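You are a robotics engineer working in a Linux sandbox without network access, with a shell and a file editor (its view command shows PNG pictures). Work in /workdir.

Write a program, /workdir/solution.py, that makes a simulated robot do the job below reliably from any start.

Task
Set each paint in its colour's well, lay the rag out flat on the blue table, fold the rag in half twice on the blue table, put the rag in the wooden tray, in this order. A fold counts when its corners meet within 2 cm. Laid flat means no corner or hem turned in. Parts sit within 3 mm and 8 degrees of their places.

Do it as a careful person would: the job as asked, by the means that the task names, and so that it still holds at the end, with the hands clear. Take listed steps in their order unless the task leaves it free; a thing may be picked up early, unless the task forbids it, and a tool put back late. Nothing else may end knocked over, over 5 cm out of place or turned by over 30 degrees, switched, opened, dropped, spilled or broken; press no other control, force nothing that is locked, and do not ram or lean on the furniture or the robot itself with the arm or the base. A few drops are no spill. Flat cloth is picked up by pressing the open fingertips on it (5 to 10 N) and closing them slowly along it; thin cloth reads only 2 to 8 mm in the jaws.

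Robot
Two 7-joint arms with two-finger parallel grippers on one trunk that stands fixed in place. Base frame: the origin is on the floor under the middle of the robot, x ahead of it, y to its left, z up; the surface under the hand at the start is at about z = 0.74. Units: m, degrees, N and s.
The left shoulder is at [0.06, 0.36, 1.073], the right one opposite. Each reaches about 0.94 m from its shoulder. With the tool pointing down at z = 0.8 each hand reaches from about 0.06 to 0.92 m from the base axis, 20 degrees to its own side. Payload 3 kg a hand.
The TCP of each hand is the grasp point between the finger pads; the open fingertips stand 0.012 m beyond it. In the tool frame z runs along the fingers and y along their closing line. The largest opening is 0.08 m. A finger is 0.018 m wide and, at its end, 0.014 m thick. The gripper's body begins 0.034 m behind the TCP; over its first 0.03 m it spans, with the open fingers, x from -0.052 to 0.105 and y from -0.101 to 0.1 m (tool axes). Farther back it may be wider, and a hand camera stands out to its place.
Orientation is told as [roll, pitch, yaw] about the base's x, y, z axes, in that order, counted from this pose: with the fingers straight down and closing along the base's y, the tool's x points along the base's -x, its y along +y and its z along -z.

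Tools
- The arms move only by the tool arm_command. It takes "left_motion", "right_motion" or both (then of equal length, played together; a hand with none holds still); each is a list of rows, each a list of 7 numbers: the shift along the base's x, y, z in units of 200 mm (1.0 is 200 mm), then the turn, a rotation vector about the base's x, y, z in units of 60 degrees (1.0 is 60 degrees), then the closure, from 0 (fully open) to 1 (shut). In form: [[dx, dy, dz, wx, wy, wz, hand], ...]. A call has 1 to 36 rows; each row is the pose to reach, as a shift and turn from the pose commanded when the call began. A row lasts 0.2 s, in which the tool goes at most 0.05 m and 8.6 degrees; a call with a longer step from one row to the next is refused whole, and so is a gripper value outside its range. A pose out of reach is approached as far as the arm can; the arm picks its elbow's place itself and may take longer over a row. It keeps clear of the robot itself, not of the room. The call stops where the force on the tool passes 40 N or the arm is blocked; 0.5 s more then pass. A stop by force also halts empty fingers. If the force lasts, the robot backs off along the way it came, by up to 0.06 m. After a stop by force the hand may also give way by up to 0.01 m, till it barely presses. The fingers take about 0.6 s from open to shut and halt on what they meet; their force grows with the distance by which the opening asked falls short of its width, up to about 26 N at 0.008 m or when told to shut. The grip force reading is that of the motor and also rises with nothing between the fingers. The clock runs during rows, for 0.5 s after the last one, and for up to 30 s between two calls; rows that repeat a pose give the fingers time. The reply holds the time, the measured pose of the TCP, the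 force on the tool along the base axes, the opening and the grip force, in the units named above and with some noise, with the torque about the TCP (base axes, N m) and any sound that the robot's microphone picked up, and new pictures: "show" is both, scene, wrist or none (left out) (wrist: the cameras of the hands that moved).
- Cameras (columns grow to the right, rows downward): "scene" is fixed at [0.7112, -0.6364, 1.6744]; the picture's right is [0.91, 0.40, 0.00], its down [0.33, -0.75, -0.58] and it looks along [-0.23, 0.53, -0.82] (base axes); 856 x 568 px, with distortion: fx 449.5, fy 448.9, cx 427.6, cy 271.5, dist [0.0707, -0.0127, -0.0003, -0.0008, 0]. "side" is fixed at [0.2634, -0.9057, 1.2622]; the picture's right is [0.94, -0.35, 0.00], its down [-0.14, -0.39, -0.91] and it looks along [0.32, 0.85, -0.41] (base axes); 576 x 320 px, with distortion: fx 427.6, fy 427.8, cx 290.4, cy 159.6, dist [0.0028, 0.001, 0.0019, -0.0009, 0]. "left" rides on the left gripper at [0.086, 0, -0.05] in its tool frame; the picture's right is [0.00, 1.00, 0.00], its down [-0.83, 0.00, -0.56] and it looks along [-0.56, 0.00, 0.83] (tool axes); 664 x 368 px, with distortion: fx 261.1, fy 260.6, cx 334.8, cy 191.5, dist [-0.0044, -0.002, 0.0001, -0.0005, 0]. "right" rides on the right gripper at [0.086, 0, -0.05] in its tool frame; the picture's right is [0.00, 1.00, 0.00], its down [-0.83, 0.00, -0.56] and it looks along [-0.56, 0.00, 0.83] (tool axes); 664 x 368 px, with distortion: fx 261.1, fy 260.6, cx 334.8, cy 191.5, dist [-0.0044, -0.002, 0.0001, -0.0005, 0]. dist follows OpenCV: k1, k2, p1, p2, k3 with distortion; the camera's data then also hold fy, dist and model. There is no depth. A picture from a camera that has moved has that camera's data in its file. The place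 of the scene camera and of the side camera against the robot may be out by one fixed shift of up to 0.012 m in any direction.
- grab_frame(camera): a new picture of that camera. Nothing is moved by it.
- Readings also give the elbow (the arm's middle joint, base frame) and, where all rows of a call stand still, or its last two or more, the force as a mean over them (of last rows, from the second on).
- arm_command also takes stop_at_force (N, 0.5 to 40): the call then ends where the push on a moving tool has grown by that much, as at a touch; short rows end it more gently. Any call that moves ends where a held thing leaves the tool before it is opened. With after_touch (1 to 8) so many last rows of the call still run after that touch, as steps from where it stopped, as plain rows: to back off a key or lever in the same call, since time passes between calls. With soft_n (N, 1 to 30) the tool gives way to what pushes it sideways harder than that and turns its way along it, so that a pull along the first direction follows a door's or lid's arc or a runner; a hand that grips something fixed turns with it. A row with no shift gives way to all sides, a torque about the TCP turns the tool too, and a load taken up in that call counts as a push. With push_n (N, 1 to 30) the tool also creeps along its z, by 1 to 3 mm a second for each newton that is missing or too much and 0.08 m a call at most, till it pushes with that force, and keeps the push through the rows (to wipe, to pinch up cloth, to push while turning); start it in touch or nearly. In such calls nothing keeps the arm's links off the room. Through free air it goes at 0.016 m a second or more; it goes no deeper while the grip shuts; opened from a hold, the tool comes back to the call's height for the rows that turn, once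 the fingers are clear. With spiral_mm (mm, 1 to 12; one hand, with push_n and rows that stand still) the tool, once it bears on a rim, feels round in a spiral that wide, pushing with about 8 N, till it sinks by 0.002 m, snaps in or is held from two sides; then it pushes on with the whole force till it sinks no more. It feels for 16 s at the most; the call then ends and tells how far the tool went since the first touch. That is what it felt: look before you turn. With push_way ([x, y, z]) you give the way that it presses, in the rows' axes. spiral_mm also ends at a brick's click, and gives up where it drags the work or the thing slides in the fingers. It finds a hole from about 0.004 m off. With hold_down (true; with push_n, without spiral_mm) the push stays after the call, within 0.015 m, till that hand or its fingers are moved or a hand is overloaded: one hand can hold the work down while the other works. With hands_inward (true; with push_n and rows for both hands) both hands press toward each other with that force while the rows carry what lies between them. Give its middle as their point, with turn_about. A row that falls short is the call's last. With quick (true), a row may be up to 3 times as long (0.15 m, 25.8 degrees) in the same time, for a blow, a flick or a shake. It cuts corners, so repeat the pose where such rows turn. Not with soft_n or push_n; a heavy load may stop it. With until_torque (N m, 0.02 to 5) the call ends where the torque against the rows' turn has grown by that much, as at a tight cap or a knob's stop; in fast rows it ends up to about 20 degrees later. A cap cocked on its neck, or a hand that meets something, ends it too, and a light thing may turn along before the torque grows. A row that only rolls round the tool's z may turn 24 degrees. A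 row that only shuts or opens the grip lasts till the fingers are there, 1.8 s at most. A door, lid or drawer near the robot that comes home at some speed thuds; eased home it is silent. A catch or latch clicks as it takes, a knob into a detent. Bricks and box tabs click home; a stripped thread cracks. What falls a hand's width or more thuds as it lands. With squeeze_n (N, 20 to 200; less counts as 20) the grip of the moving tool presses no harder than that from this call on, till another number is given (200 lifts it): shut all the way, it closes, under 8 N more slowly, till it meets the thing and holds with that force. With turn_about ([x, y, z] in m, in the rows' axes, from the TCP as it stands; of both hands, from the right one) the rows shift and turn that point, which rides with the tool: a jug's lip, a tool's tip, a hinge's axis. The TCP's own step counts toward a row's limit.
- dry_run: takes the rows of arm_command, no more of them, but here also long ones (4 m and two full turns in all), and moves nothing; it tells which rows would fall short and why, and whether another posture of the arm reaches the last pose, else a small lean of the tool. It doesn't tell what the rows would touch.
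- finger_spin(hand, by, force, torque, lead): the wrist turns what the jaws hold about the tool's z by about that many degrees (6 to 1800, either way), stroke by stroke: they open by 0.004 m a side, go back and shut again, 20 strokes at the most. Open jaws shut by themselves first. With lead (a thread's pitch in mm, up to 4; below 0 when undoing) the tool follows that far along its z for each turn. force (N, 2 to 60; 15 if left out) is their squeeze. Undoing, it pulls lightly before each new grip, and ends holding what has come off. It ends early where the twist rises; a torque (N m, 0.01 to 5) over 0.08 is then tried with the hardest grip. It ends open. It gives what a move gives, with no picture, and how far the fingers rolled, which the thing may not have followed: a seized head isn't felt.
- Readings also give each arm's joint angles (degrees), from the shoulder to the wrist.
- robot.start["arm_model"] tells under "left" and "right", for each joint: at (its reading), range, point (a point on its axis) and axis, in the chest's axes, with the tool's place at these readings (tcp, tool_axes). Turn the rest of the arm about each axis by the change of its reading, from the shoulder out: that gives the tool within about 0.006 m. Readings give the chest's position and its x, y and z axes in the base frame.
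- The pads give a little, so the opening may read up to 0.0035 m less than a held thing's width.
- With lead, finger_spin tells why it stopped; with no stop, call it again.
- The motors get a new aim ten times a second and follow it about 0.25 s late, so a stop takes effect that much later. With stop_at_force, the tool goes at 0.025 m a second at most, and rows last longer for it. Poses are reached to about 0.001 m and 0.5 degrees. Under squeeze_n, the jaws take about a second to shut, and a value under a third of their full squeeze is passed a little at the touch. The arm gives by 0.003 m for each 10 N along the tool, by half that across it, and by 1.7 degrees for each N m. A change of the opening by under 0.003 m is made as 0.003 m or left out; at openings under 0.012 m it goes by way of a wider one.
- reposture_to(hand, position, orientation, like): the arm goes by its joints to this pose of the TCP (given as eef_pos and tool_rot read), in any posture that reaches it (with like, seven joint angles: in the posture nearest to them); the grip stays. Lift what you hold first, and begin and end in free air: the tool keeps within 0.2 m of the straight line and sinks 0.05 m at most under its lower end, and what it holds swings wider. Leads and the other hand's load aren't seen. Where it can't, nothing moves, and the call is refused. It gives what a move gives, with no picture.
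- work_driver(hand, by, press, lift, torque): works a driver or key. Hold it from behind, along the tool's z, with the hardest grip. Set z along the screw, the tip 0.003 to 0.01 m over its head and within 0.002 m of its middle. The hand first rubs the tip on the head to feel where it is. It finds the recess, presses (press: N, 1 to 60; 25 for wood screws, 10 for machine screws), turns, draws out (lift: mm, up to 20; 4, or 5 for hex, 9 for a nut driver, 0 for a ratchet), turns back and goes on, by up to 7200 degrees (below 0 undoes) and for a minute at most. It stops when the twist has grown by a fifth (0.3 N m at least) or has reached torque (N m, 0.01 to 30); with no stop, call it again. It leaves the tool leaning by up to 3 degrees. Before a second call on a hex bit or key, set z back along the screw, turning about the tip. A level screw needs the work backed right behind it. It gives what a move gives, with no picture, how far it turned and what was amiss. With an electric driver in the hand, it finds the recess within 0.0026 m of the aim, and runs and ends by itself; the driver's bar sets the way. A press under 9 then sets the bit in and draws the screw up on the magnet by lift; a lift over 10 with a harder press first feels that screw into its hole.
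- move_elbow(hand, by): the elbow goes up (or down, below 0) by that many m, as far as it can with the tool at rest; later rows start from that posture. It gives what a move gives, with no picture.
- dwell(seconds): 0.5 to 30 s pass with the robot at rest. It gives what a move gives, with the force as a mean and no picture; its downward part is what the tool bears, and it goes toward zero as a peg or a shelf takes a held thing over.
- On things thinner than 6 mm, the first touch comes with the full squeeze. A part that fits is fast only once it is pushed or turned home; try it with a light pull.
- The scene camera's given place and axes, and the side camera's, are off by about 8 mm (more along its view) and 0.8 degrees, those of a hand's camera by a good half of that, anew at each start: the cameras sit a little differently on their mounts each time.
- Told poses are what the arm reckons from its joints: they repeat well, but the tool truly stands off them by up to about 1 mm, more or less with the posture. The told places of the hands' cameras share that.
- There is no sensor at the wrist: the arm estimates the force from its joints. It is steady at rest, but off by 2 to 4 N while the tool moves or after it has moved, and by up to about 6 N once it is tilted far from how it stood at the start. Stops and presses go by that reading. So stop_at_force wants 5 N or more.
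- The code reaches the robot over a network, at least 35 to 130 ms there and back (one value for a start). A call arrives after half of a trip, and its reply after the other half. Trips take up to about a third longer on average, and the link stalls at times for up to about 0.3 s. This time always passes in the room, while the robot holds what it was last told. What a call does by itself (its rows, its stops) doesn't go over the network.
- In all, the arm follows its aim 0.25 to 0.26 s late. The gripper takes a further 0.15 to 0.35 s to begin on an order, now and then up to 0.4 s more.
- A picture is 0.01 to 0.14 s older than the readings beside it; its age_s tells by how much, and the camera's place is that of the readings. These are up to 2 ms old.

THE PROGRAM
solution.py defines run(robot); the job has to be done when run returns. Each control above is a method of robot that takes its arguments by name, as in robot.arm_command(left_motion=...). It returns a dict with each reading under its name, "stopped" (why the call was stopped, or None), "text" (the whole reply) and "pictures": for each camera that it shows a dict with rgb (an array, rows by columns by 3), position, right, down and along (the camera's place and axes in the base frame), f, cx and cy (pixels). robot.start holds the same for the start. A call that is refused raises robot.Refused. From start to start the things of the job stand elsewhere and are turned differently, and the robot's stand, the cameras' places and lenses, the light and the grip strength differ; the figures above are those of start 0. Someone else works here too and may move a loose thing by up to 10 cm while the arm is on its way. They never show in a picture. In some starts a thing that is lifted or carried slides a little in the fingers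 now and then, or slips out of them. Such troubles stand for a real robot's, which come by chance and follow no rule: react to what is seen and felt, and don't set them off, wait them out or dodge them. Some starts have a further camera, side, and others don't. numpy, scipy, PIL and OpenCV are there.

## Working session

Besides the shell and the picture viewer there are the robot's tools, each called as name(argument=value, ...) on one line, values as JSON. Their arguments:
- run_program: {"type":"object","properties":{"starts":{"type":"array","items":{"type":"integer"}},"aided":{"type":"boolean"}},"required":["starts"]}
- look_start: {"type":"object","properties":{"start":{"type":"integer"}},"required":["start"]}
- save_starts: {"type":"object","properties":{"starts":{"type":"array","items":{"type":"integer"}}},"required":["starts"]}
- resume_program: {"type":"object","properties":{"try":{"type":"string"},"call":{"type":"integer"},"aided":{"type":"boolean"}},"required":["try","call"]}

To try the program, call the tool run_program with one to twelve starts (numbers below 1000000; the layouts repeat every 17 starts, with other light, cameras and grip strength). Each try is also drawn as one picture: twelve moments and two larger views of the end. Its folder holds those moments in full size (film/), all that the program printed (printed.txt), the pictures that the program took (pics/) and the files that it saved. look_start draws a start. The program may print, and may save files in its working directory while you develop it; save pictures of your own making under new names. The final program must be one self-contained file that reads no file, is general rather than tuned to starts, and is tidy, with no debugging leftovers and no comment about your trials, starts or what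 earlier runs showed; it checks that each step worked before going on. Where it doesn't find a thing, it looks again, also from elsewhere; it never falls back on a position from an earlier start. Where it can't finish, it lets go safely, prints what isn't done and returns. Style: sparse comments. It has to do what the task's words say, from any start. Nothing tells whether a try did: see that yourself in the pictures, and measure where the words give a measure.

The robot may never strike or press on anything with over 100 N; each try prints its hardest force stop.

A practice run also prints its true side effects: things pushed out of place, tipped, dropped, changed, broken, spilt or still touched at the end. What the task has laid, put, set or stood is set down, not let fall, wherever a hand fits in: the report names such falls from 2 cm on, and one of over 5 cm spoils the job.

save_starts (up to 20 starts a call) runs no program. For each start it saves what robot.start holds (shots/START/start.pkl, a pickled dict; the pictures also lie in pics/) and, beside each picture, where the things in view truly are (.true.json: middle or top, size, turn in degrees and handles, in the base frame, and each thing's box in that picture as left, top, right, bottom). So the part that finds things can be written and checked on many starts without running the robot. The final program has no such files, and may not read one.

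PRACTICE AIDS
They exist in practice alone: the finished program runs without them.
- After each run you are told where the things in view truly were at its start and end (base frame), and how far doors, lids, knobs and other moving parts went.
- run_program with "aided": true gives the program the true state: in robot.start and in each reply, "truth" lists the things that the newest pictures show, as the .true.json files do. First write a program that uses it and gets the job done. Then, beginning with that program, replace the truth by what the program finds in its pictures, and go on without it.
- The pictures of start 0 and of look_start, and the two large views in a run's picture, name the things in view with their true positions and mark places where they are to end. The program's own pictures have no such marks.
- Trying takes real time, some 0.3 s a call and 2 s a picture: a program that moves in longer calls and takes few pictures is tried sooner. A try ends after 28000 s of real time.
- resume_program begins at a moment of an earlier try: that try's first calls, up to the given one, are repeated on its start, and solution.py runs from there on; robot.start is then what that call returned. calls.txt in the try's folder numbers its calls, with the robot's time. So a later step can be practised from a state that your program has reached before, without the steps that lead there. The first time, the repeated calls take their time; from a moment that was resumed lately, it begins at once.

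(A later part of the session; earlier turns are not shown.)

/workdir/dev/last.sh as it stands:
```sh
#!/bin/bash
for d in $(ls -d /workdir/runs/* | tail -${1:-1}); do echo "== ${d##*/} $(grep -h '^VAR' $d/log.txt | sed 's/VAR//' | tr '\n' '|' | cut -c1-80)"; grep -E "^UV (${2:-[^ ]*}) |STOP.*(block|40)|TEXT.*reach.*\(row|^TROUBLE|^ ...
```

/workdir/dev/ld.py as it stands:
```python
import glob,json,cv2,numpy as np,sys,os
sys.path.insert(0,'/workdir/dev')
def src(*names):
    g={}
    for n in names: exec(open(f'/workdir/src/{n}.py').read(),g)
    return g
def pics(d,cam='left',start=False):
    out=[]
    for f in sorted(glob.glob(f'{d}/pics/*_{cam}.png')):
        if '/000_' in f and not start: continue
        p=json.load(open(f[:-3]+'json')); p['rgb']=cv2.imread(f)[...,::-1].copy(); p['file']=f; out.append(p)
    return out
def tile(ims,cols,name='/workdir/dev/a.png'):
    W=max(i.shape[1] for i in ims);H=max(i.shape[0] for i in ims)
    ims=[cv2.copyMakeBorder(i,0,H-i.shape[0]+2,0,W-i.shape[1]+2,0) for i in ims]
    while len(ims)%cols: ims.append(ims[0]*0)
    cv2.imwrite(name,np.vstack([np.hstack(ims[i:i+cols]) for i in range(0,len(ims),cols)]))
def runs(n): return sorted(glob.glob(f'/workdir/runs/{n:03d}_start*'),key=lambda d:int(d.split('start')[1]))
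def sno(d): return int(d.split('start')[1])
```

run_program(starts=[0,7,8,10,11,13], aided=true)

```text
start 0: the program ran to its end; ended at 89 s after 67 calls; force stops 0; side effects: none; picture: runs/051_start0/film.png
truly, at the start (base frame, m): enamel palette middle [0.623, 0.586, 0.745], turned 150.0 degrees; paint pan middle [0.438, 0.526, 0.751], turned -86.0 degrees; paint pan middle [0.444, 0.433, 0.751], turned -81.0 degrees; paint pan middle [0.431, 0.619, 0.751], turned -91.0 degrees; paint pan middle [0.434, 0.572, 0.751], turned -81.0 degrees; paint pan middle [0.441, 0.48, 0.751], turned -91.0 degrees; rag middle [0.567, 0.194, 0.751], its own corners [[0.426, 0.294, 0.741], [0.43, 0.12, 0.744], [0.711, 0.072, 0.741], [0.704, 0.285, 0.741]], 58% lying open; blue table top [0.695, 0.19, 0.74], turned 90.0 degrees; cloth tray top [0.554, -0.078, 0.745], turned -62.0 degrees; wooden tray middle [0.554, -0.078, 0.755], turned -62.0 degrees; grey paint tray middle [0.438, 0.526, 0.745], turned -86.0 degrees
truly, at the end (base frame, m): enamel palette middle [0.623, 0.586, 0.745], turned 150.0 degrees; paint pan middle [0.438, 0.526, 0.751], turned -86.0 degrees; paint pan middle [0.444, 0.433, 0.751], turned -81.0 degrees; paint pan middle [0.431, 0.619, 0.751], turned -91.0 degrees; paint pan middle [0.434, 0.572, 0.751], turned -81.0 degrees; paint pan middle [0.441, 0.48, 0.751], turned -91.0 degrees; rag middle [0.567, 0.194, 0.751], its own corners [[0.426, 0.294, 0.741], [0.43, 0.12, 0.744], [0.711, 0.072, 0.741], [0.704, 0.285, 0.741]], 58% lying open; blue table top [0.695, 0.19, 0.74], turned 90.0 degrees; cloth tray top [0.554, -0.078, 0.745], turned -62.0 degrees; grey paint tray middle [0.438, 0.526, 0.745], turned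 -86.0 degrees; wooden tray middle [0.554, -0.078, 0.755], turned -62.0 degrees

start 7: the program ran to its end; ended at 95 s after 70 calls; force stops 0; side effects: none; picture: runs/051_start7/film.png
truly, at the start (base frame, m): enamel palette middle [0.63, 0.363, 0.745], turned -29.0 degrees; paint pan middle [0.429, 0.368, 0.751], turned -81.0 degrees; paint pan middle [0.444, 0.276, 0.751], turned -76.0 degrees; paint pan middle [0.414, 0.459, 0.751], turned -86.0 degrees; paint pan middle [0.422, 0.413, 0.751], turned -76.0 degrees; paint pan middle [0.437, 0.322, 0.751], turned -86.0 degrees; rag middle [0.567, 0.094, 0.751], its own corners [[0.426, 0.194, 0.741], [0.43, 0.019, 0.744], [0.714, -0.027, 0.741], [0.704, 0.186, 0.741]], 58% lying open; blue table top [0.695, 0.09, 0.74], turned 90.0 degrees; cloth tray top [0.587, -0.158, 0.745], turned -114.0 degrees; grey paint tray middle [0.429, 0.368, 0.745], turned -81.0 degrees; wooden tray middle [0.587, -0.158, 0.755], turned -114.0 degrees
truly, at the end (base frame, m): enamel palette middle [0.63, 0.363, 0.745], turned -29.0 degrees; paint pan middle [0.429, 0.368, 0.751], turned -81.0 degrees; paint pan middle [0.444, 0.276, 0.751], turned -76.0 degrees; paint pan middle [0.414, 0.459, 0.751], turned -86.0 degrees; paint pan middle [0.422, 0.413, 0.751], turned -76.0 degrees; paint pan middle [0.437, 0.322, 0.751], turned -86.0 degrees; rag middle [0.567, 0.094, 0.751], its own corners [[0.426, 0.194, 0.741], [0.43, 0.019, 0.744], [0.714, -0.027, 0.741], [0.704, 0.186, 0.741]], 58% lying open; blue table top [0.695, 0.09, 0.74], turned 90.0 degrees; cloth tray top [0.587, -0.158, 0.745], turned -114.0 degrees; grey paint tray middle [0.429, 0.368, 0.745], turned -81.0 degrees; wooden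 tray middle [0.587, -0.158, 0.755], turned -114.0 degrees

start 8: the program ran to its end; ended at 72 s after 35 calls; force stops 0; side effects: none; picture: runs/051_start8/film.png
truly, at the start (base frame, m): enamel palette middle [0.585, 0.395, 0.745], turned -96.0 degrees; paint pan middle [0.461, 0.417, 0.751], turned -96.0 degrees; paint pan middle [0.45, 0.324, 0.751], turned -91.0 degrees; paint pan middle [0.471, 0.509, 0.751], turned -101.0 degrees; paint pan middle [0.466, 0.463, 0.751], turned -91.0 degrees; paint pan middle [0.456, 0.37, 0.751], turned -101.0 degrees; rag middle [0.567, 0.145, 0.752], its own corners [[0.426, 0.244, 0.741], [0.43, 0.07, 0.744], [0.705, 0.035, 0.769], [0.703, 0.236, 0.741]], 55% lying open; blue table top [0.695, 0.14, 0.74], turned 90.0 degrees; cloth tray top [0.582, -0.078, 0.745], turned -81.0 degrees; wooden tray middle [0.582, -0.078, 0.755], turned -81.0 degrees; grey paint tray middle [0.461, 0.417, 0.745], turned -96.0 degrees
truly, at the end (base frame, m): enamel palette middle [0.585, 0.395, 0.745], turned -96.0 degrees; paint pan middle [0.461, 0.417, 0.751], turned -96.0 degrees; paint pan middle [0.45, 0.324, 0.751], turned -91.0 degrees; paint pan middle [0.471, 0.509, 0.751], turned -101.0 degrees; paint pan middle [0.466, 0.463, 0.751], turned -91.0 degrees; paint pan middle [0.456, 0.37, 0.751], turned -101.0 degrees; rag middle [0.567, 0.145, 0.752], its own corners [[0.426, 0.244, 0.741], [0.43, 0.07, 0.744], [0.705, 0.035, 0.769], [0.703, 0.236, 0.741]], 55% lying open; blue table top [0.695, 0.14, 0.74], turned 90.0 degrees; cloth tray top [0.582, -0.078, 0.745], turned -81.0 degrees; grey paint tray middle [0.461, 0.417, 0.745], turned -96.0 degrees; wooden tray middle [0.582,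 -0.078, 0.755], turned -81.0 degrees

start 10: the program ran to its end; ended at 74 s after 35 calls; force stops 0; side effects: none; picture: runs/051_start10/film.png
truly, at the start (base frame, m): enamel palette middle [0.577, 0.557, 0.745], turned 84.0 degrees; paint pan middle [0.419, 0.531, 0.751], turned -83.0 degrees; paint pan middle [0.43, 0.439, 0.751], turned -78.0 degrees; paint pan middle [0.408, 0.623, 0.751], turned -88.0 degrees; paint pan middle [0.414, 0.577, 0.751], turned -78.0 degrees; paint pan middle [0.425, 0.485, 0.751], turned -88.0 degrees; rag middle [0.567, 0.244, 0.75], its own corners [[0.426, 0.344, 0.741], [0.429, 0.17, 0.744], [0.714, 0.123, 0.741], [0.704, 0.335, 0.741]], 59% lying open; blue table top [0.695, 0.24, 0.74], turned 90.0 degrees; cloth tray top [0.636, -0.047, 0.745], turned -86.0 degrees; wooden tray middle [0.636, -0.047, 0.755], turned -86.0 degrees; grey paint tray middle [0.419, 0.531, 0.745], turned -83.0 degrees
truly, at the end (base frame, m): enamel palette middle [0.577, 0.557, 0.745], turned 84.0 degrees; paint pan middle [0.419, 0.531, 0.751], turned -83.0 degrees; paint pan middle [0.43, 0.439, 0.751], turned -78.0 degrees; paint pan middle [0.408, 0.623, 0.751], turned -88.0 degrees; paint pan middle [0.414, 0.577, 0.751], turned -78.0 degrees; paint pan middle [0.425, 0.485, 0.751], turned -88.0 degrees; rag middle [0.567, 0.244, 0.75], its own corners [[0.426, 0.344, 0.741], [0.429, 0.17, 0.744], [0.714, 0.123, 0.741], [0.704, 0.335, 0.741]], 59% lying open; blue table top [0.695, 0.24, 0.74], turned 90.0 degrees; cloth tray top [0.636, -0.047, 0.745], turned -86.0 degrees; grey paint tray middle [0.419, 0.531, 0.745], turned -83.0 degrees; wooden tray middle [0.636, -0.047, 0.755], turned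 -86.0 degrees

start 11: the program ran to its end; ended at 73 s after 35 calls; force stops 0; side effects: none; picture: runs/051_start11/film.png
truly, at the start (base frame, m): enamel palette middle [0.632, 0.472, 0.745], turned -14.0 degrees; paint pan middle [0.429, 0.47, 0.751], turned -98.0 degrees; paint pan middle [0.416, 0.378, 0.751], turned -93.0 degrees; paint pan middle [0.442, 0.562, 0.751], turned -103.0 degrees; paint pan middle [0.435, 0.516, 0.751], turned -93.0 degrees; paint pan middle [0.423, 0.424, 0.751], turned -103.0 degrees; rag middle [0.567, 0.144, 0.75], its own corners [[0.425, 0.244, 0.741], [0.429, 0.07, 0.744], [0.714, 0.023, 0.741], [0.704, 0.236, 0.741]], 59% lying open; blue table top [0.695, 0.14, 0.74], turned 90.0 degrees; cloth tray top [0.485, -0.171, 0.745], turned -91.0 degrees; wooden tray middle [0.485, -0.171, 0.755], turned -91.0 degrees; grey paint tray middle [0.429, 0.47, 0.745], turned -98.0 degrees
truly, at the end (base frame, m): enamel palette middle [0.632, 0.472, 0.745], turned -14.0 degrees; paint pan middle [0.429, 0.47, 0.751], turned -98.0 degrees; paint pan middle [0.416, 0.378, 0.751], turned -93.0 degrees; paint pan middle [0.442, 0.562, 0.751], turned -103.0 degrees; paint pan middle [0.435, 0.516, 0.751], turned -93.0 degrees; paint pan middle [0.423, 0.424, 0.751], turned -103.0 degrees; rag middle [0.567, 0.144, 0.75], its own corners [[0.425, 0.244, 0.741], [0.429, 0.07, 0.744], [0.714, 0.023, 0.741], [0.704, 0.236, 0.741]], 59% lying open; blue table top [0.695, 0.14, 0.74], turned 90.0 degrees; cloth tray top [0.485, -0.171, 0.745], turned -91.0 degrees; wooden tray middle [0.485, -0.171, 0.755], turned -91.0 degrees; grey paint tray middle [0.429, 0.47, 0.745], turned -98.0 degrees

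start 13: the program ran to its end; ended at 74 s after 35 calls; force stops 0; side effects: none; picture: runs/051_start13/film.png
truly, at the start (base frame, m): enamel palette middle [0.621, 0.31, 0.745], turned 88.0 degrees; paint pan middle [0.469, 0.42, 0.751], turned -76.0 degrees; paint pan middle [0.491, 0.33, 0.751], turned -71.0 degrees; paint pan middle [0.448, 0.511, 0.751], turned -81.0 degrees; paint pan middle [0.458, 0.466, 0.751], turned -71.0 degrees; paint pan middle [0.48, 0.375, 0.751], turned -81.0 degrees; rag middle [0.567, 0.094, 0.75], its own corners [[0.426, 0.194, 0.741], [0.429, 0.02, 0.744], [0.714, -0.027, 0.741], [0.704, 0.185, 0.741]], 59% lying open; blue table top [0.695, 0.09, 0.74], turned 90.0 degrees; cloth tray top [0.642, -0.185, 0.745], turned -96.0 degrees; wooden tray middle [0.642, -0.185, 0.755], turned -96.0 degrees; grey paint tray middle [0.469, 0.42, 0.745], turned -76.0 degrees
truly, at the end (base frame, m): enamel palette middle [0.621, 0.31, 0.745], turned 88.0 degrees; paint pan middle [0.469, 0.42, 0.751], turned -76.0 degrees; paint pan middle [0.491, 0.33, 0.751], turned -71.0 degrees; paint pan middle [0.448, 0.511, 0.751], turned -81.0 degrees; paint pan middle [0.458, 0.466, 0.751], turned -71.0 degrees; paint pan middle [0.48, 0.375, 0.751], turned -81.0 degrees; rag middle [0.567, 0.094, 0.75], its own corners [[0.426, 0.194, 0.741], [0.429, 0.02, 0.744], [0.714, -0.027, 0.741], [0.704, 0.185, 0.741]], 59% lying open; blue table top [0.695, 0.09, 0.74], turned 90.0 degrees; cloth tray top [0.642, -0.185, 0.745], turned -96.0 degrees; grey paint tray middle [0.469, 0.42, 0.745], turned -76.0 degrees; wooden tray middle [0.642, -0.185, 0.755], turned -96.0 degrees
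```

```bash
cd /workdir; for s in 0 7 8 10 11 13; do grep -E "^(VAR|N )" runs/051_start$s/log.txt | sed -E 's/\(1 is at the shoulder\)//g; s/hand out of reach, approached as far as the arm can://g' | cut -c1-330; done
```

```text
VAR 0.255
N F1 45 left refused it found no way there; nothing moved
N F1 45 right refused it found no way there; nothing moved
N F1 38 [[-19, -36, 62, 165, -131, -7, 89], [-19, -37, 62, 166, -129, -7, 87]]
N     left hand would fall short: row 2, 3, 4 (row 2: the arm would meet the robot's body; short by 0.03 m and 0.0 degrees; another posture of the arm reaches the last pose) | right hand would fall short: row 2, 3, 4 (row 2: the arm would meet the robot's body; short by 0.031 m and 0.0 degrees; another posture of the arm reaches
N F1 32 [[-24, -33, 63, 162, -132, -11, 85], [-24, -33, 62, 163, -130, -11, 83]]
N     left hand would fall short: row 2, 3, 4 (row 2: the arm would meet the robot's body; short by 0.022 m and 0.0 degrees; another posture of the arm reaches the last pose) | right hand would fall short: row 2, 3, 4 (row 2: the arm would meet the robot's body; short by 0.024 m and 0.0 degrees; another posture of the arm reache
N F1 26 [[-33, -33, 66, 162, -122, -18, 71], [-33, -32, 66, 161, -124, -17, 73]]
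N     left hand would fall short: row 2, 3 (row 2: the arm would meet the robot's body; short by 0.015 m and 0.0 degrees; another posture of the arm reaches the last pose) | right hand would fall short: row 2, 3 (row 2: the arm would meet the robot's body; short by 0.014 m and 0.0 degrees; another posture of the arm reaches the 
N F1 20 left refused it found no way there; nothing moved
N F1 20 right refused it found no way there; nothing moved
N F1b 45 left refused it found no way there; nothing moved
N F1b 38 left refused it found no way there; nothing moved
N F1b 32 [[-12, -28, 37, 170, -136, -5, 72], [77, -19, -34, 168, -88, 32, 32]]
N     left hand would fall short: row 1, 2, 3, 4, 5, 6, 8, 9, 10 (row 1: the arm would meet the robot's body; short by 0.11 m and 0.0 degrees; another posture of the arm reaches the last pose) | right hand would fall short: row 2, 3, 4 (row 2: the arm would meet the robot's body; short by 0.023 m and 0.0 degrees; another posture
N F1b 26 [[-21, -26, 42, 167, -135, -11, 69], [77, -18, -37, 168, -80, 28, 22]]
N     left hand would fall short: row 1, 2, 3, 6 (row 1: the arm would meet the robot's body; short by 0.049 m and 0.0 degrees; another posture of the arm reaches the last pose) | right hand would fall short: row 2, 3 (row 2: the arm would meet the robot's body; short by 0.014 m and 0.0 degrees; another posture of the arm reache
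N F1b 20 [[-32, -22, 53, 161, -142, -16, 77], [78, -18, -41, 167, -68, 25, 10]]
N     left hand would fall short: row 2, 3, 8, 9, 10 (row 2: the arm would meet the robot's body; short by 0.007 m and 0.0 degrees; another posture of the arm reaches the last pose) | right hand would fall short: row 2, 3 (row 2: the arm would meet the robot's body; short by 0.007 m and 0.0 degrees; another posture of the arm re
N F2 45 [[45, -15, 5, 167, -118, 26, 68], [46, -15, 5, 167, -118, 26, 68]]
N     left hand would fall short: row 2, 3, 4 (row 2: the arm would meet the robot's body; short by 0.043 m and 0.0 degrees; another posture of the arm reaches the last pose) | right hand would fall short: row 2, 3, 4 (row 2: the arm would meet the robot's body; short by 0.043 m and 0.0 degrees; another posture of the arm reache
N F2 38 [[46, -13, -1, 165, -116, 19, 63], [47, -13, -2, 165, -116, 18, 62]]
N     left hand would fall short: row 2, 3, 4 (row 2: the arm would meet the robot's body; short by 0.033 m and 0.0 degrees; another posture of the arm reaches the last pose) | right hand would fall short: row 2, 3, 4 (row 2: the arm would meet the robot's body; short by 0.033 m and 0.0 degrees; another posture of the arm reache
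N F2 32 [[43, -11, -3, 163, -113, 12, 57], [44, -12, -4, 163, -111, 12, 55]]
N     left hand would fall short: row 2, 3, 4 (row 2: the arm would meet the robot's body; short by 0.025 m and 0.0 degrees; another posture of the arm reaches the last pose) | right hand would fall short: row 2, 3, 4 (row 2: the arm would meet the robot's body; short by 0.026 m and 0.0 degrees; another posture of the arm reache
N F2 26 [[49, -10, -12, 163, -103, 7, 44], [48, -10, -12, 163, -103, 7, 44]]
N     left hand would fall short: row 2, 3 (row 2: the arm would meet the robot's body; short by 0.018 m and 0.0 degrees; another posture of the arm reaches the last pose) | right hand would fall short: row 2, 3 (row 2: the arm would meet the robot's body; short by 0.018 m and 0.0 degrees; another posture of the arm reaches the 
N F2 20 [[75, -11, -42, 164, -86, 8, 24], [75, -11, -42, 164, -86, 8, 25]]
N     left hand would fall short: row 2, 3 (row 2: the arm would meet the robot's body; short by 0.011 m and 0.0 degrees; another posture of the arm reaches the last pose) | right hand would fall short: row 2, 3 (row 2: the arm would meet the robot's body; short by 0.011 m and 0.0 degrees; another posture of the arm reaches the 
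N F2b 45 [[52, -7, 5, 160, -109, 30, 64], [28, -23, 14, 173, -132, 19, 77]]
N     left hand would fall short: row 2, 3, 4 (row 2: the arm would meet the robot's body; short by 0.043 m and 0.0 degrees; another posture of the arm reaches the last pose) | right hand would fall short: row 2, 3, 4, 9, 10 (row 2: the arm would meet the robot's body; short by 0.043 m and 0.0 degrees; another posture of the arm
N F2b 38 [[50, -6, 2, 158, -106, 21, 59], [40, -20, -6, 171, -128, 15, 66]]
N     left hand would fall short: row 2, 3, 4 (row 2: the arm would meet the robot's body; short by 0.033 m and 0.0 degrees; another posture of the arm reaches the last pose) | right hand would fall short: row 2, 3, 4, 9, 10 (row 2: the arm would meet the robot's body; short by 0.033 m and 0.0 degrees; another posture of the arm
N F2b 32 [[63, -5, -14, 157, -101, 16, 52], [45, -18, -16, 169, -124, 10, 57]]
N     left hand would fall short: row 2, 3, 4 (row 2: the arm would meet the robot's body; short by 0.026 m and 0.0 degrees; another posture of the arm reaches the last pose) | right hand would fall short: row 2, 3, 4, 9, 10 (row 2: the arm would meet the robot's body; short by 0.025 m and 0.0 degrees; another posture of the arm
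N F2b 26 [[61, -4, -16, 157, -91, 10, 40], [51, -16, -26, 169, -113, 6, 42]]
N     left hand would fall short: row 2, 3 (row 2: the arm would meet the robot's body; short by 0.018 m and 0.0 degrees; another posture of the arm reaches the last pose) | right hand would fall short: row 2, 3, 8, 9, 10 (row 2: the arm would meet the robot's body; short by 0.018 m and 0.0 degrees; another posture of the arm re
N F2b 20 [[79, -4, -36, 158, -75, 7, 24], [-5, -10, 32, 159, -134, -10, 72]]
N     left hand would fall short: row 2, 3 (row 2: the arm would meet the robot's body; short by 0.01 m and 0.0 degrees; another posture of the arm reaches the last pose) | right hand would fall short: row 2, 3, 8, 9, 10 (row 2: the arm would meet the robot's body; short by 0.011 m and 0.0 degrees; another posture of the arm rea
VAR 0.305
N F1 45 [[27, -18, 8, 170, -116, 24, 55], [28, -18, 6, 170, -115, 24, 54]]
N     left hand would fall short: row 2 (row 2: the arm would meet the robot's body; short by 0.027 m and 0.0 degrees; another posture of the arm reaches the last pose) | right hand would fall short: row 2, 3 (row 2: the arm would meet the robot's body; short by 0.027 m and 0.0 degrees; another posture of the arm reaches the las
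N F1 38 [[21, -16, 8, 168, -109, 16, 45], [21, -16, 8, 168, -109, 16, 44]]
N     left hand would fall short: row 2 (row 2: the arm would meet the robot's body; short by 0.015 m and 0.0 degrees; another posture of the arm reaches the last pose) | right hand would fall short: row 2 (row 2: the arm would meet the robot's body; short by 0.015 m and 0.0 degrees; another posture of the arm reaches the last p
N F1 32 [[10, -15, 16, 167, -98, 9, 32], [10, -15, 16, 167, -99, 9, 32]]
N     right hand would fall short: row 2 (row 2: the arm would meet the robot's body; short by 0.004 m and 0.0 degrees; another posture of the arm reaches the last pose)
N F1 26 [[68, -19, -46, 168, -90, 23, 15], [68, -20, -46, 168, -89, 23, 14]]
N     every row is in reach
N F1 20 [[70, -19, -49, 167, -75, 22, 2], [70, -19, -49, 167, -76, 22, 2]]
N     every row is in reach
N F1b 45 [[20, -23, 1, 174, -132, 20, 60], [52, -12, -7, 164, -104, 32, 51]]
N     left hand would fall short: row 1, 2 (row 1: the arm would meet the robot's body; short by 0.071 m and 0.0 degrees; another posture of the arm reaches the last pose) | right hand would fall short: row 2 (row 2: the arm would meet the robot's body; short by 0.027 m and 0.0 degrees; another posture of the arm reaches the las
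N F1b 38 [[24, -21, -9, 172, -124, 15, 45], [27, -11, 13, 163, -96, 21, 42]]
N     left hand would fall short: row 2 (row 2: the arm would meet the robot's body; short by 0.015 m and 0.0 degrees; another posture of the arm reaches the last pose) | right hand would fall short: row 2 (row 2: the arm would meet the robot's body; short by 0.014 m and 0.0 degrees; another posture of the arm reaches the last p
N F1b 32 [[12, -18, 1, 170, -115, 7, 36], [46, -10, -9, 162, -88, 20, 30]]
N     right hand would fall short: row 2 (row 2: the arm would meet the robot's body; short by 0.004 m and 0.0 degrees; another posture of the arm reaches the last pose)
N F1b 26 [[30, -18, -21, 172, -94, 10, 10], [76, -12, -42, 162, -80, 22, 18]]
N     every row is in reach
N F1b 20 left refused it found no way there; nothing moved
N F2 45 [[45, -9, -2, 161, -127, 24, 70], [45, -9, -2, 161, -127, 24, 70]]
N     left hand would fall short: row 2 (row 2: the arm would meet the robot's body; short by 0.026 m and 0.0 degrees; another posture of the arm reaches the last pose) | right hand would fall short: row 2 (row 2: the arm would meet the robot's body; short by 0.027 m and 0.0 degrees; another posture of the arm reaches the last p
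N F2 38 [[43, -7, -4, 158, -125, 15, 65], [43, -7, -4, 158, -124, 15, 65]]
N     left hand would fall short: row 2 (row 2: the arm would meet the robot's body; short by 0.015 m and 0.0 degrees; another posture of the arm reaches the last pose) | right hand would fall short: row 2 (row 2: the arm would meet the robot's body; short by 0.015 m and 0.0 degrees; another posture of the arm reaches the last p
N F2 32 [[40, -5, -6, 156, -119, 8, 58], [40, -5, -6, 156, -118, 9, 58]]
N     left hand would fall short: row 2 (row 2: the arm would meet the robot's body; short by 0.004 m and 0.0 degrees; another posture of the arm reaches the last pose)
N F2 26 [[37, -4, -6, 156, -106, 3, 43], [38, -3, -7, 156, -107, 3, 44]]
N     every row is in reach
N F2 20 [[74, -4, -45, 159, -79, 1, 15], [70, -4, -42, 159, -80, 1, 15]]
N     every row is in reach
N F2b 45 [[47, -3, 3, 154, -116, 26, 65], [41, -15, -7, 167, -139, 22, 74]]
N     left hand would fall short: row 2 (row 2: the arm would meet the robot's body; short by 0.027 m and 0.0 degrees; another posture of the arm reaches the last pose) | right hand would fall short: row 2 (row 2: the arm would meet the robot's body; short by 0.027 m and 0.0 degrees; another posture of the arm reaches the last p
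N F2b 38 [[45, -2, 1, 152, -112, 18, 59], [42, -12, -13, 163, -137, 13, 70]]
N     left hand would fall short: row 2 (row 2: the arm would meet the robot's body; short by 0.014 m and 0.0 degrees; another posture of the arm reaches the last pose) | right hand would fall short: row 2 (row 2: the arm would meet the robot's body; short by 0.014 m and 0.0 degrees; another posture of the arm reaches the last p
N F2b 32 [[43, 0, -1, 151, -104, 12, 50], [49, -10, -23, 160, -132, 8, 62]]
N     left hand would fall short: row 2 (row 2: the arm would meet the robot's body; short by 0.004 m and 0.0 degrees; another posture of the arm reaches the last pose) | right hand would fall short: row 2 (row 2: the arm would meet the robot's body; short by 0.004 m and 0.0 degrees; another posture of the arm reaches the last p
N F2b 26 [[42, 1, -2, 151, -91, 6, 36], [43, -7, -21, 159, -122, 0, 50]]
N     every row is in reach
N F2b 20 [[8, 1, 30, 154, -66, 3, 11], [66, -10, -50, 164, -90, 1, 14]]
N     every row is in reach
VAR 0.355
N F1 45 [[32, -10, -4, 162, -123, 24, 56], [33, -10, -5, 162, -122, 24, 55]]
N     every row is in reach
N F1 35 [[15, -8, 8, 159, -109, 13, 39], [15, -8, 8, 159, -108, 12, 38]]
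N     every row is in reach
N F1b 45 [[31, -15, -14, 166, -135, 22, 58], [28, -6, 10, 157, -110, 27, 51]]
N     every row is in reach
N F1b 35 [[17, -10, -5, 161, -124, 9, 44], [26, -4, 7, 155, -95, 18, 34]]
N     every row is in reach
N F2 45 [[40, -3, -2, 154, -133, 21, 71], [41, -3, -3, 154, -134, 21, 72]]
N     every row is in reach
N F2 35 [[37, 0, -5, 149, -126, 9, 63], [38, 0, -6, 149, -126, 9, 62]]
N     every row is in reach
N F2b 45 [[38, 2, 5, 148, -122, 23, 65], [47, -8, -18, 159, -146, 20, 77]]
N     every row is in reach
N F2b 35 [[26, 4, 12, 145, -111, 12, 53], [45, -4, -20, 152, -144, 7, 74]]
N     every row is in reach
VAR 0.405
N F1 45 [[26, -4, -2, 154, -126, 22, 55], [29, -3, -5, 154, -126, 21, 56]]
N     every row is in reach
N F1 35 [[23, -1, -4, 152, -108, 12, 34], [26, -1, -7, 152, -109, 12, 35]]
N     every row is in reach
N F1b 45 [[30, -6, -14, 157, -139, 19, 61], [33, 0, 0, 150, -114, 25, 50]]
N     every row is in reach
N F1b 35 [[26, -3, -16, 153, -125, 8, 43], [30, 2, -2, 148, -96, 16, 30]]
N     every row is in reach
N F2 45 [[27, 3, 6, 146, -139, 18, 73], [28, 3, 5, 146, -138, 18, 73]]
N     every row is in reach
N F2 35 [[18, 6, 9, 142, -128, 6, 60], [18, 6, 10, 142, -127, 7, 59]]
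N     every row is in reach
N F2b 45 [[25, 7, 14, 141, -124, 21, 63], [46, -1, -19, 150, -153, 16, 82]]
N     every row is in reach
N F2b 35 [[23, 9, 11, 138, -111, 10, 48], [15, 3, 7, 143, -149, 4, 77]]
N     every row is in reach
VAR 0.455
N F1 45 [[29, 3, -8, 146, -128, 18, 56], [26, 3, -5, 146, -128, 19, 55]]
N     every row is in reach
N F1 35 [[28, 5, -11, 144, -107, 9, 31], [33, 6, -17, 144, -107, 8, 31]]
N     every row is in reach
N F1b 45 [[24, 1, -10, 148, -143, 16, 64], [35, 6, -7, 142, -115, 21, 48]]
N     every row is in reach
N F1b 35 [[22, 4, -14, 144, -122, 5, 40], [33, 8, -9, 141, -94, 13, 25]]
N     every row is in reach
N F2 45 [[24, 9, 5, 138, -141, 15, 72], [23, 9, 6, 138, -141, 15, 71]]
N     every row is in reach
N F2 35 [[14, 12, 10, 134, -124, 4, 52], [14, 12, 10, 134, -124, 5, 52]]
N     every row is in reach
N F2b 45 [[25, 12, 9, 134, -128, 18, 62], [12, 5, 11, 141, -157, 14, 83]]
N     left hand would fall short: row 10 (row 10: the arm is stretched; short by 0.008 m and 1.0 degrees; no clear posture reaches the last pose from here; it does with the tool turned by [3.0, -29.0, 6.0] degrees about the base axes)
N F2b 35 [[25, 15, 5, 131, -109, 7, 43], [12, 9, 7, 135, -148, 1, 73]]
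N     left hand would fall short: row 10 (row 10: the arm is stretched; short by 0.007 m and 1.0 degrees; no clear posture reaches the last pose from here; it does with the tool turned by [3.0, -29.0, 5.0] degrees about the base axes)
VAR 0.505
N F1 45 [[20, 9, -2, 137, -128, 16, 52], [22, 9, -4, 137, -128, 16, 52]]
N     left hand would fall short: row 10 (row 10: the arm is stretched; short by 0.023 m and 3.0 degrees; no clear posture reaches the last pose from here; it does with the tool turned by [0.0, -30.0, 0.0] degrees about the base axes) | right hand would fall short: row 10 (row 10: the arm is stretched; short by 0.022 m and 3.0 d
N F1 35 [[34, 12, -21, 136, -101, 5, 25], [34, 12, -20, 136, -102, 5, 26]]
N     left hand would fall short: row 10 (row 10: the arm is stretched; short by 0.023 m and 3.0 degrees; no clear posture reaches the last pose from here; it does with the tool turned by [0.0, -30.0, 0.0] degrees about the base axes) | right hand would fall short: row 10 (row 10: the arm is stretched; short by 0.023 m and 3.0 d
N F1b 45 [[22, 8, -11, 138, -143, 12, 63], [22, 12, 3, 135, -115, 20, 44]]
N     left hand would fall short: row 10 (row 10: the arm is stretched; short by 0.011 m and 1.0 degrees; no clear posture reaches the last pose from here; it does with the tool turned by [0.0, -30.0, 0.0] degrees about the base axes) | right hand would fall short: row 10 (row 10: the arm is stretched; short by 0.038 m and 5.0 d
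N F1b 35 [[21, 10, -15, 136, -117, 2, 34], [21, 13, 1, 134, -91, 13, 19]]
N     left hand would fall short: row 10 (row 10: the arm is stretched; short by 0.011 m and 1.0 degrees; no clear posture reaches the last pose from here; it does with the tool turned by [0.0, -30.0, 0.0] degrees about the base axes) | right hand would fall short: row 10 (row 10: the arm is stretched; short by 0.038 m and 5.0 d
N F2 45 [[15, 15, 10, 129, -141, 13, 68], [14, 15, 11, 129, -142, 13, 68]]
N     left hand would fall short: row 10 (row 10: the arm is stretched; short by 0.029 m and 4.0 degrees; no clear posture reaches the last pose from here; it does with the tool turned by [3.0, -29.0, 6.0] degrees about the base axes) | right hand would fall short: row 10 (row 10: the arm is stretched; short by 0.03 m and 4.0 de
N F2 35 [[14, 17, 7, 127, -117, 2, 43], [14, 17, 7, 127, -118, 2, 43]]
N     left hand would fall short: row 10 (row 10: the arm is stretched; short by 0.03 m and 4.0 degrees; no clear posture reaches the last pose from here; it does with the tool turned by [3.0, -29.0, 6.0] degrees about the base axes) | right hand would fall short: row 10 (row 10: the arm is stretched; short by 0.03 m and 4.0 deg
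N F2b 45 [[23, 18, 8, 126, -126, 15, 57], [12, 12, 9, 132, -158, 11, 81]]
N     left hand would fall short: row 10 (row 10: the arm is stretched; short by 0.048 m and 6.0 degrees; no clear posture reaches the last pose from here) | right hand would fall short: row 10 (row 10: the arm is stretched; short by 0.017 m and 2.0 degrees; no clear posture reaches the last pose from here; it does with the tool
N F2b 35 [[31, 20, -5, 124, -101, 2, 33], [9, 16, 7, 127, -141, -2, 63]]
N     left hand would fall short: row 10 (row 10: the arm is stretched; short by 0.048 m and 6.0 degrees; no clear posture reaches the last pose from here) | right hand would fall short: row 10 (row 10: the arm is stretched; short by 0.017 m and 2.0 degrees; no clear posture reaches the last pose from here; it does with the tool
```

```bash
cd /workdir
cd dev; python - <<'E'
from ld import *
d='/workdir/runs/050_start10'
tile([cv2.resize(cv2.imread(f'{d}/v_{n}_{h}.png'),None,fx=.72,fy=.72,interpolation=cv2.INTER_AREA) for ns in (('F10','F11','F1near','F1down'),('F20','F21','F2near','F2down')) for h in 'lr' for n in ns],4)
E
grep -E "^UV F[12]|^N " ../runs/050_start10/log.txt ../runs/050_start8/log.txt ../runs/050_start0/log.txt -h | sed -E 's/  */ /g' | cut -c1-90
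```

```text
UV F1shut u [-19 -19 286 285] v [ 185 -127 -142 177] z [29 30 1 1] p 312 319 q 305 306 d 4
N F1 depth [27. 27.]
UV F1aim u [ 43 41 280 283] v [ 186 -128 -142 175] z [129 129 1 1] p 314 317 q 272 271 d 4
UV F1aim u [235 233 284 279] v [ 179 -139 -142 175] z [82 82 1 1] p 318 317 q 92 95 d 334 
UV F1down u [256 260 285 279] v [ 178 -139 -142 175] z [59 59 1 1] p 317 317 q 62 63 d 326
UV F1 u [288 284 285 279] v [ 179 -142 -142 175] z [1 3 1 1] p 321 317 q 9 2 d 321 317 max
UV F2shut u [285 -20 -20 283] v [-60 -54 -56 -47] z [ 1 28 26 1] p 306 304 q 13 2 d 306 30
N F2 depth [24. 24.]
UV F2aim u [285 45 45 283] v [-60 -55 -57 -47] z [ 1 128 127 1] p 271 269 q 13 2 d 271 269
UV F2aim u [285 236 236 283] v [-60 -52 -54 -47] z [ 1 81 83 1] p 94 94 q 13 2 d 95 92 max
UV F2down u [285 261 260 283] v [-60 -52 -54 -47] z [ 1 57 58 1] p 61 61 q 13 2 d 62 60 ma
UV F2 u [284 289 284 283] v [-60 -55 -56 -47] z [ 1 7 10 1] p 9 12 q 13 5 d 9 11 max 13 op
UV F1shut u [-18 -19 284 286] v [ 173 -138 -141 177] z [29 30 1 1] p 311 318 q 305 304 d 4
N F1 depth [26. 27.]
UV F1aim u [ 41 40 279 281] v [ 174 -139 -140 175] z [129 130 1 1] p 313 315 q 272 271 d 4
UV F1aim u [234 232 277 282] v [ 180 -136 -141 175] z [82 83 1 1] p 316 316 q 94 93 d 333 
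UV F1down u [260 253 277 282] v [ 179 -137 -141 175] z [59 59 1 1] p 316 316 q 62 62 d 325
UV F1 u [287 282 279 284] v [ 175 -141 -140 175] z [11 2 1 1] p 316 315 q 10 3 d 315 316 m
UV F2shut u [285 -31 -29 286] v [-85 -86 -83 -82] z [12 -4 -6 1] p 316 315 q 11 4 d 314 31
UV F1shut u [-19 -19 283 282] v [ 174 -136 -152 156] z [27 28 1 9] p 310 308 q 302 303 d 4
N F1 depth [25. 26.]
UV F1aim u [ 42 43 279 278] v [ 173 -135 -151 155] z [128 129 1 9] p 308 306 q 264 268 d 4
UV F1aim u [231 232 284 270] v [ 158 -147 -152 155] z [81 81 2 9] p 305 307 q 81 94 d 324 
UV F1down u [248 261 285 270] v [ 158 -148 -152 155] z [57 57 2 9] p 306 307 q 52 60 d 317
UV F1 u [276 277 287 272] v [ 165 -152 -152 156] z [11 12 1 1] p 317 308 q 14 14 d 317 308
UV F2shut u [285 -33 -32 278] v [-87 -74 -88 -82] z [11 -6 -9 1] p 318 310 q 13 14 d 317 3
```

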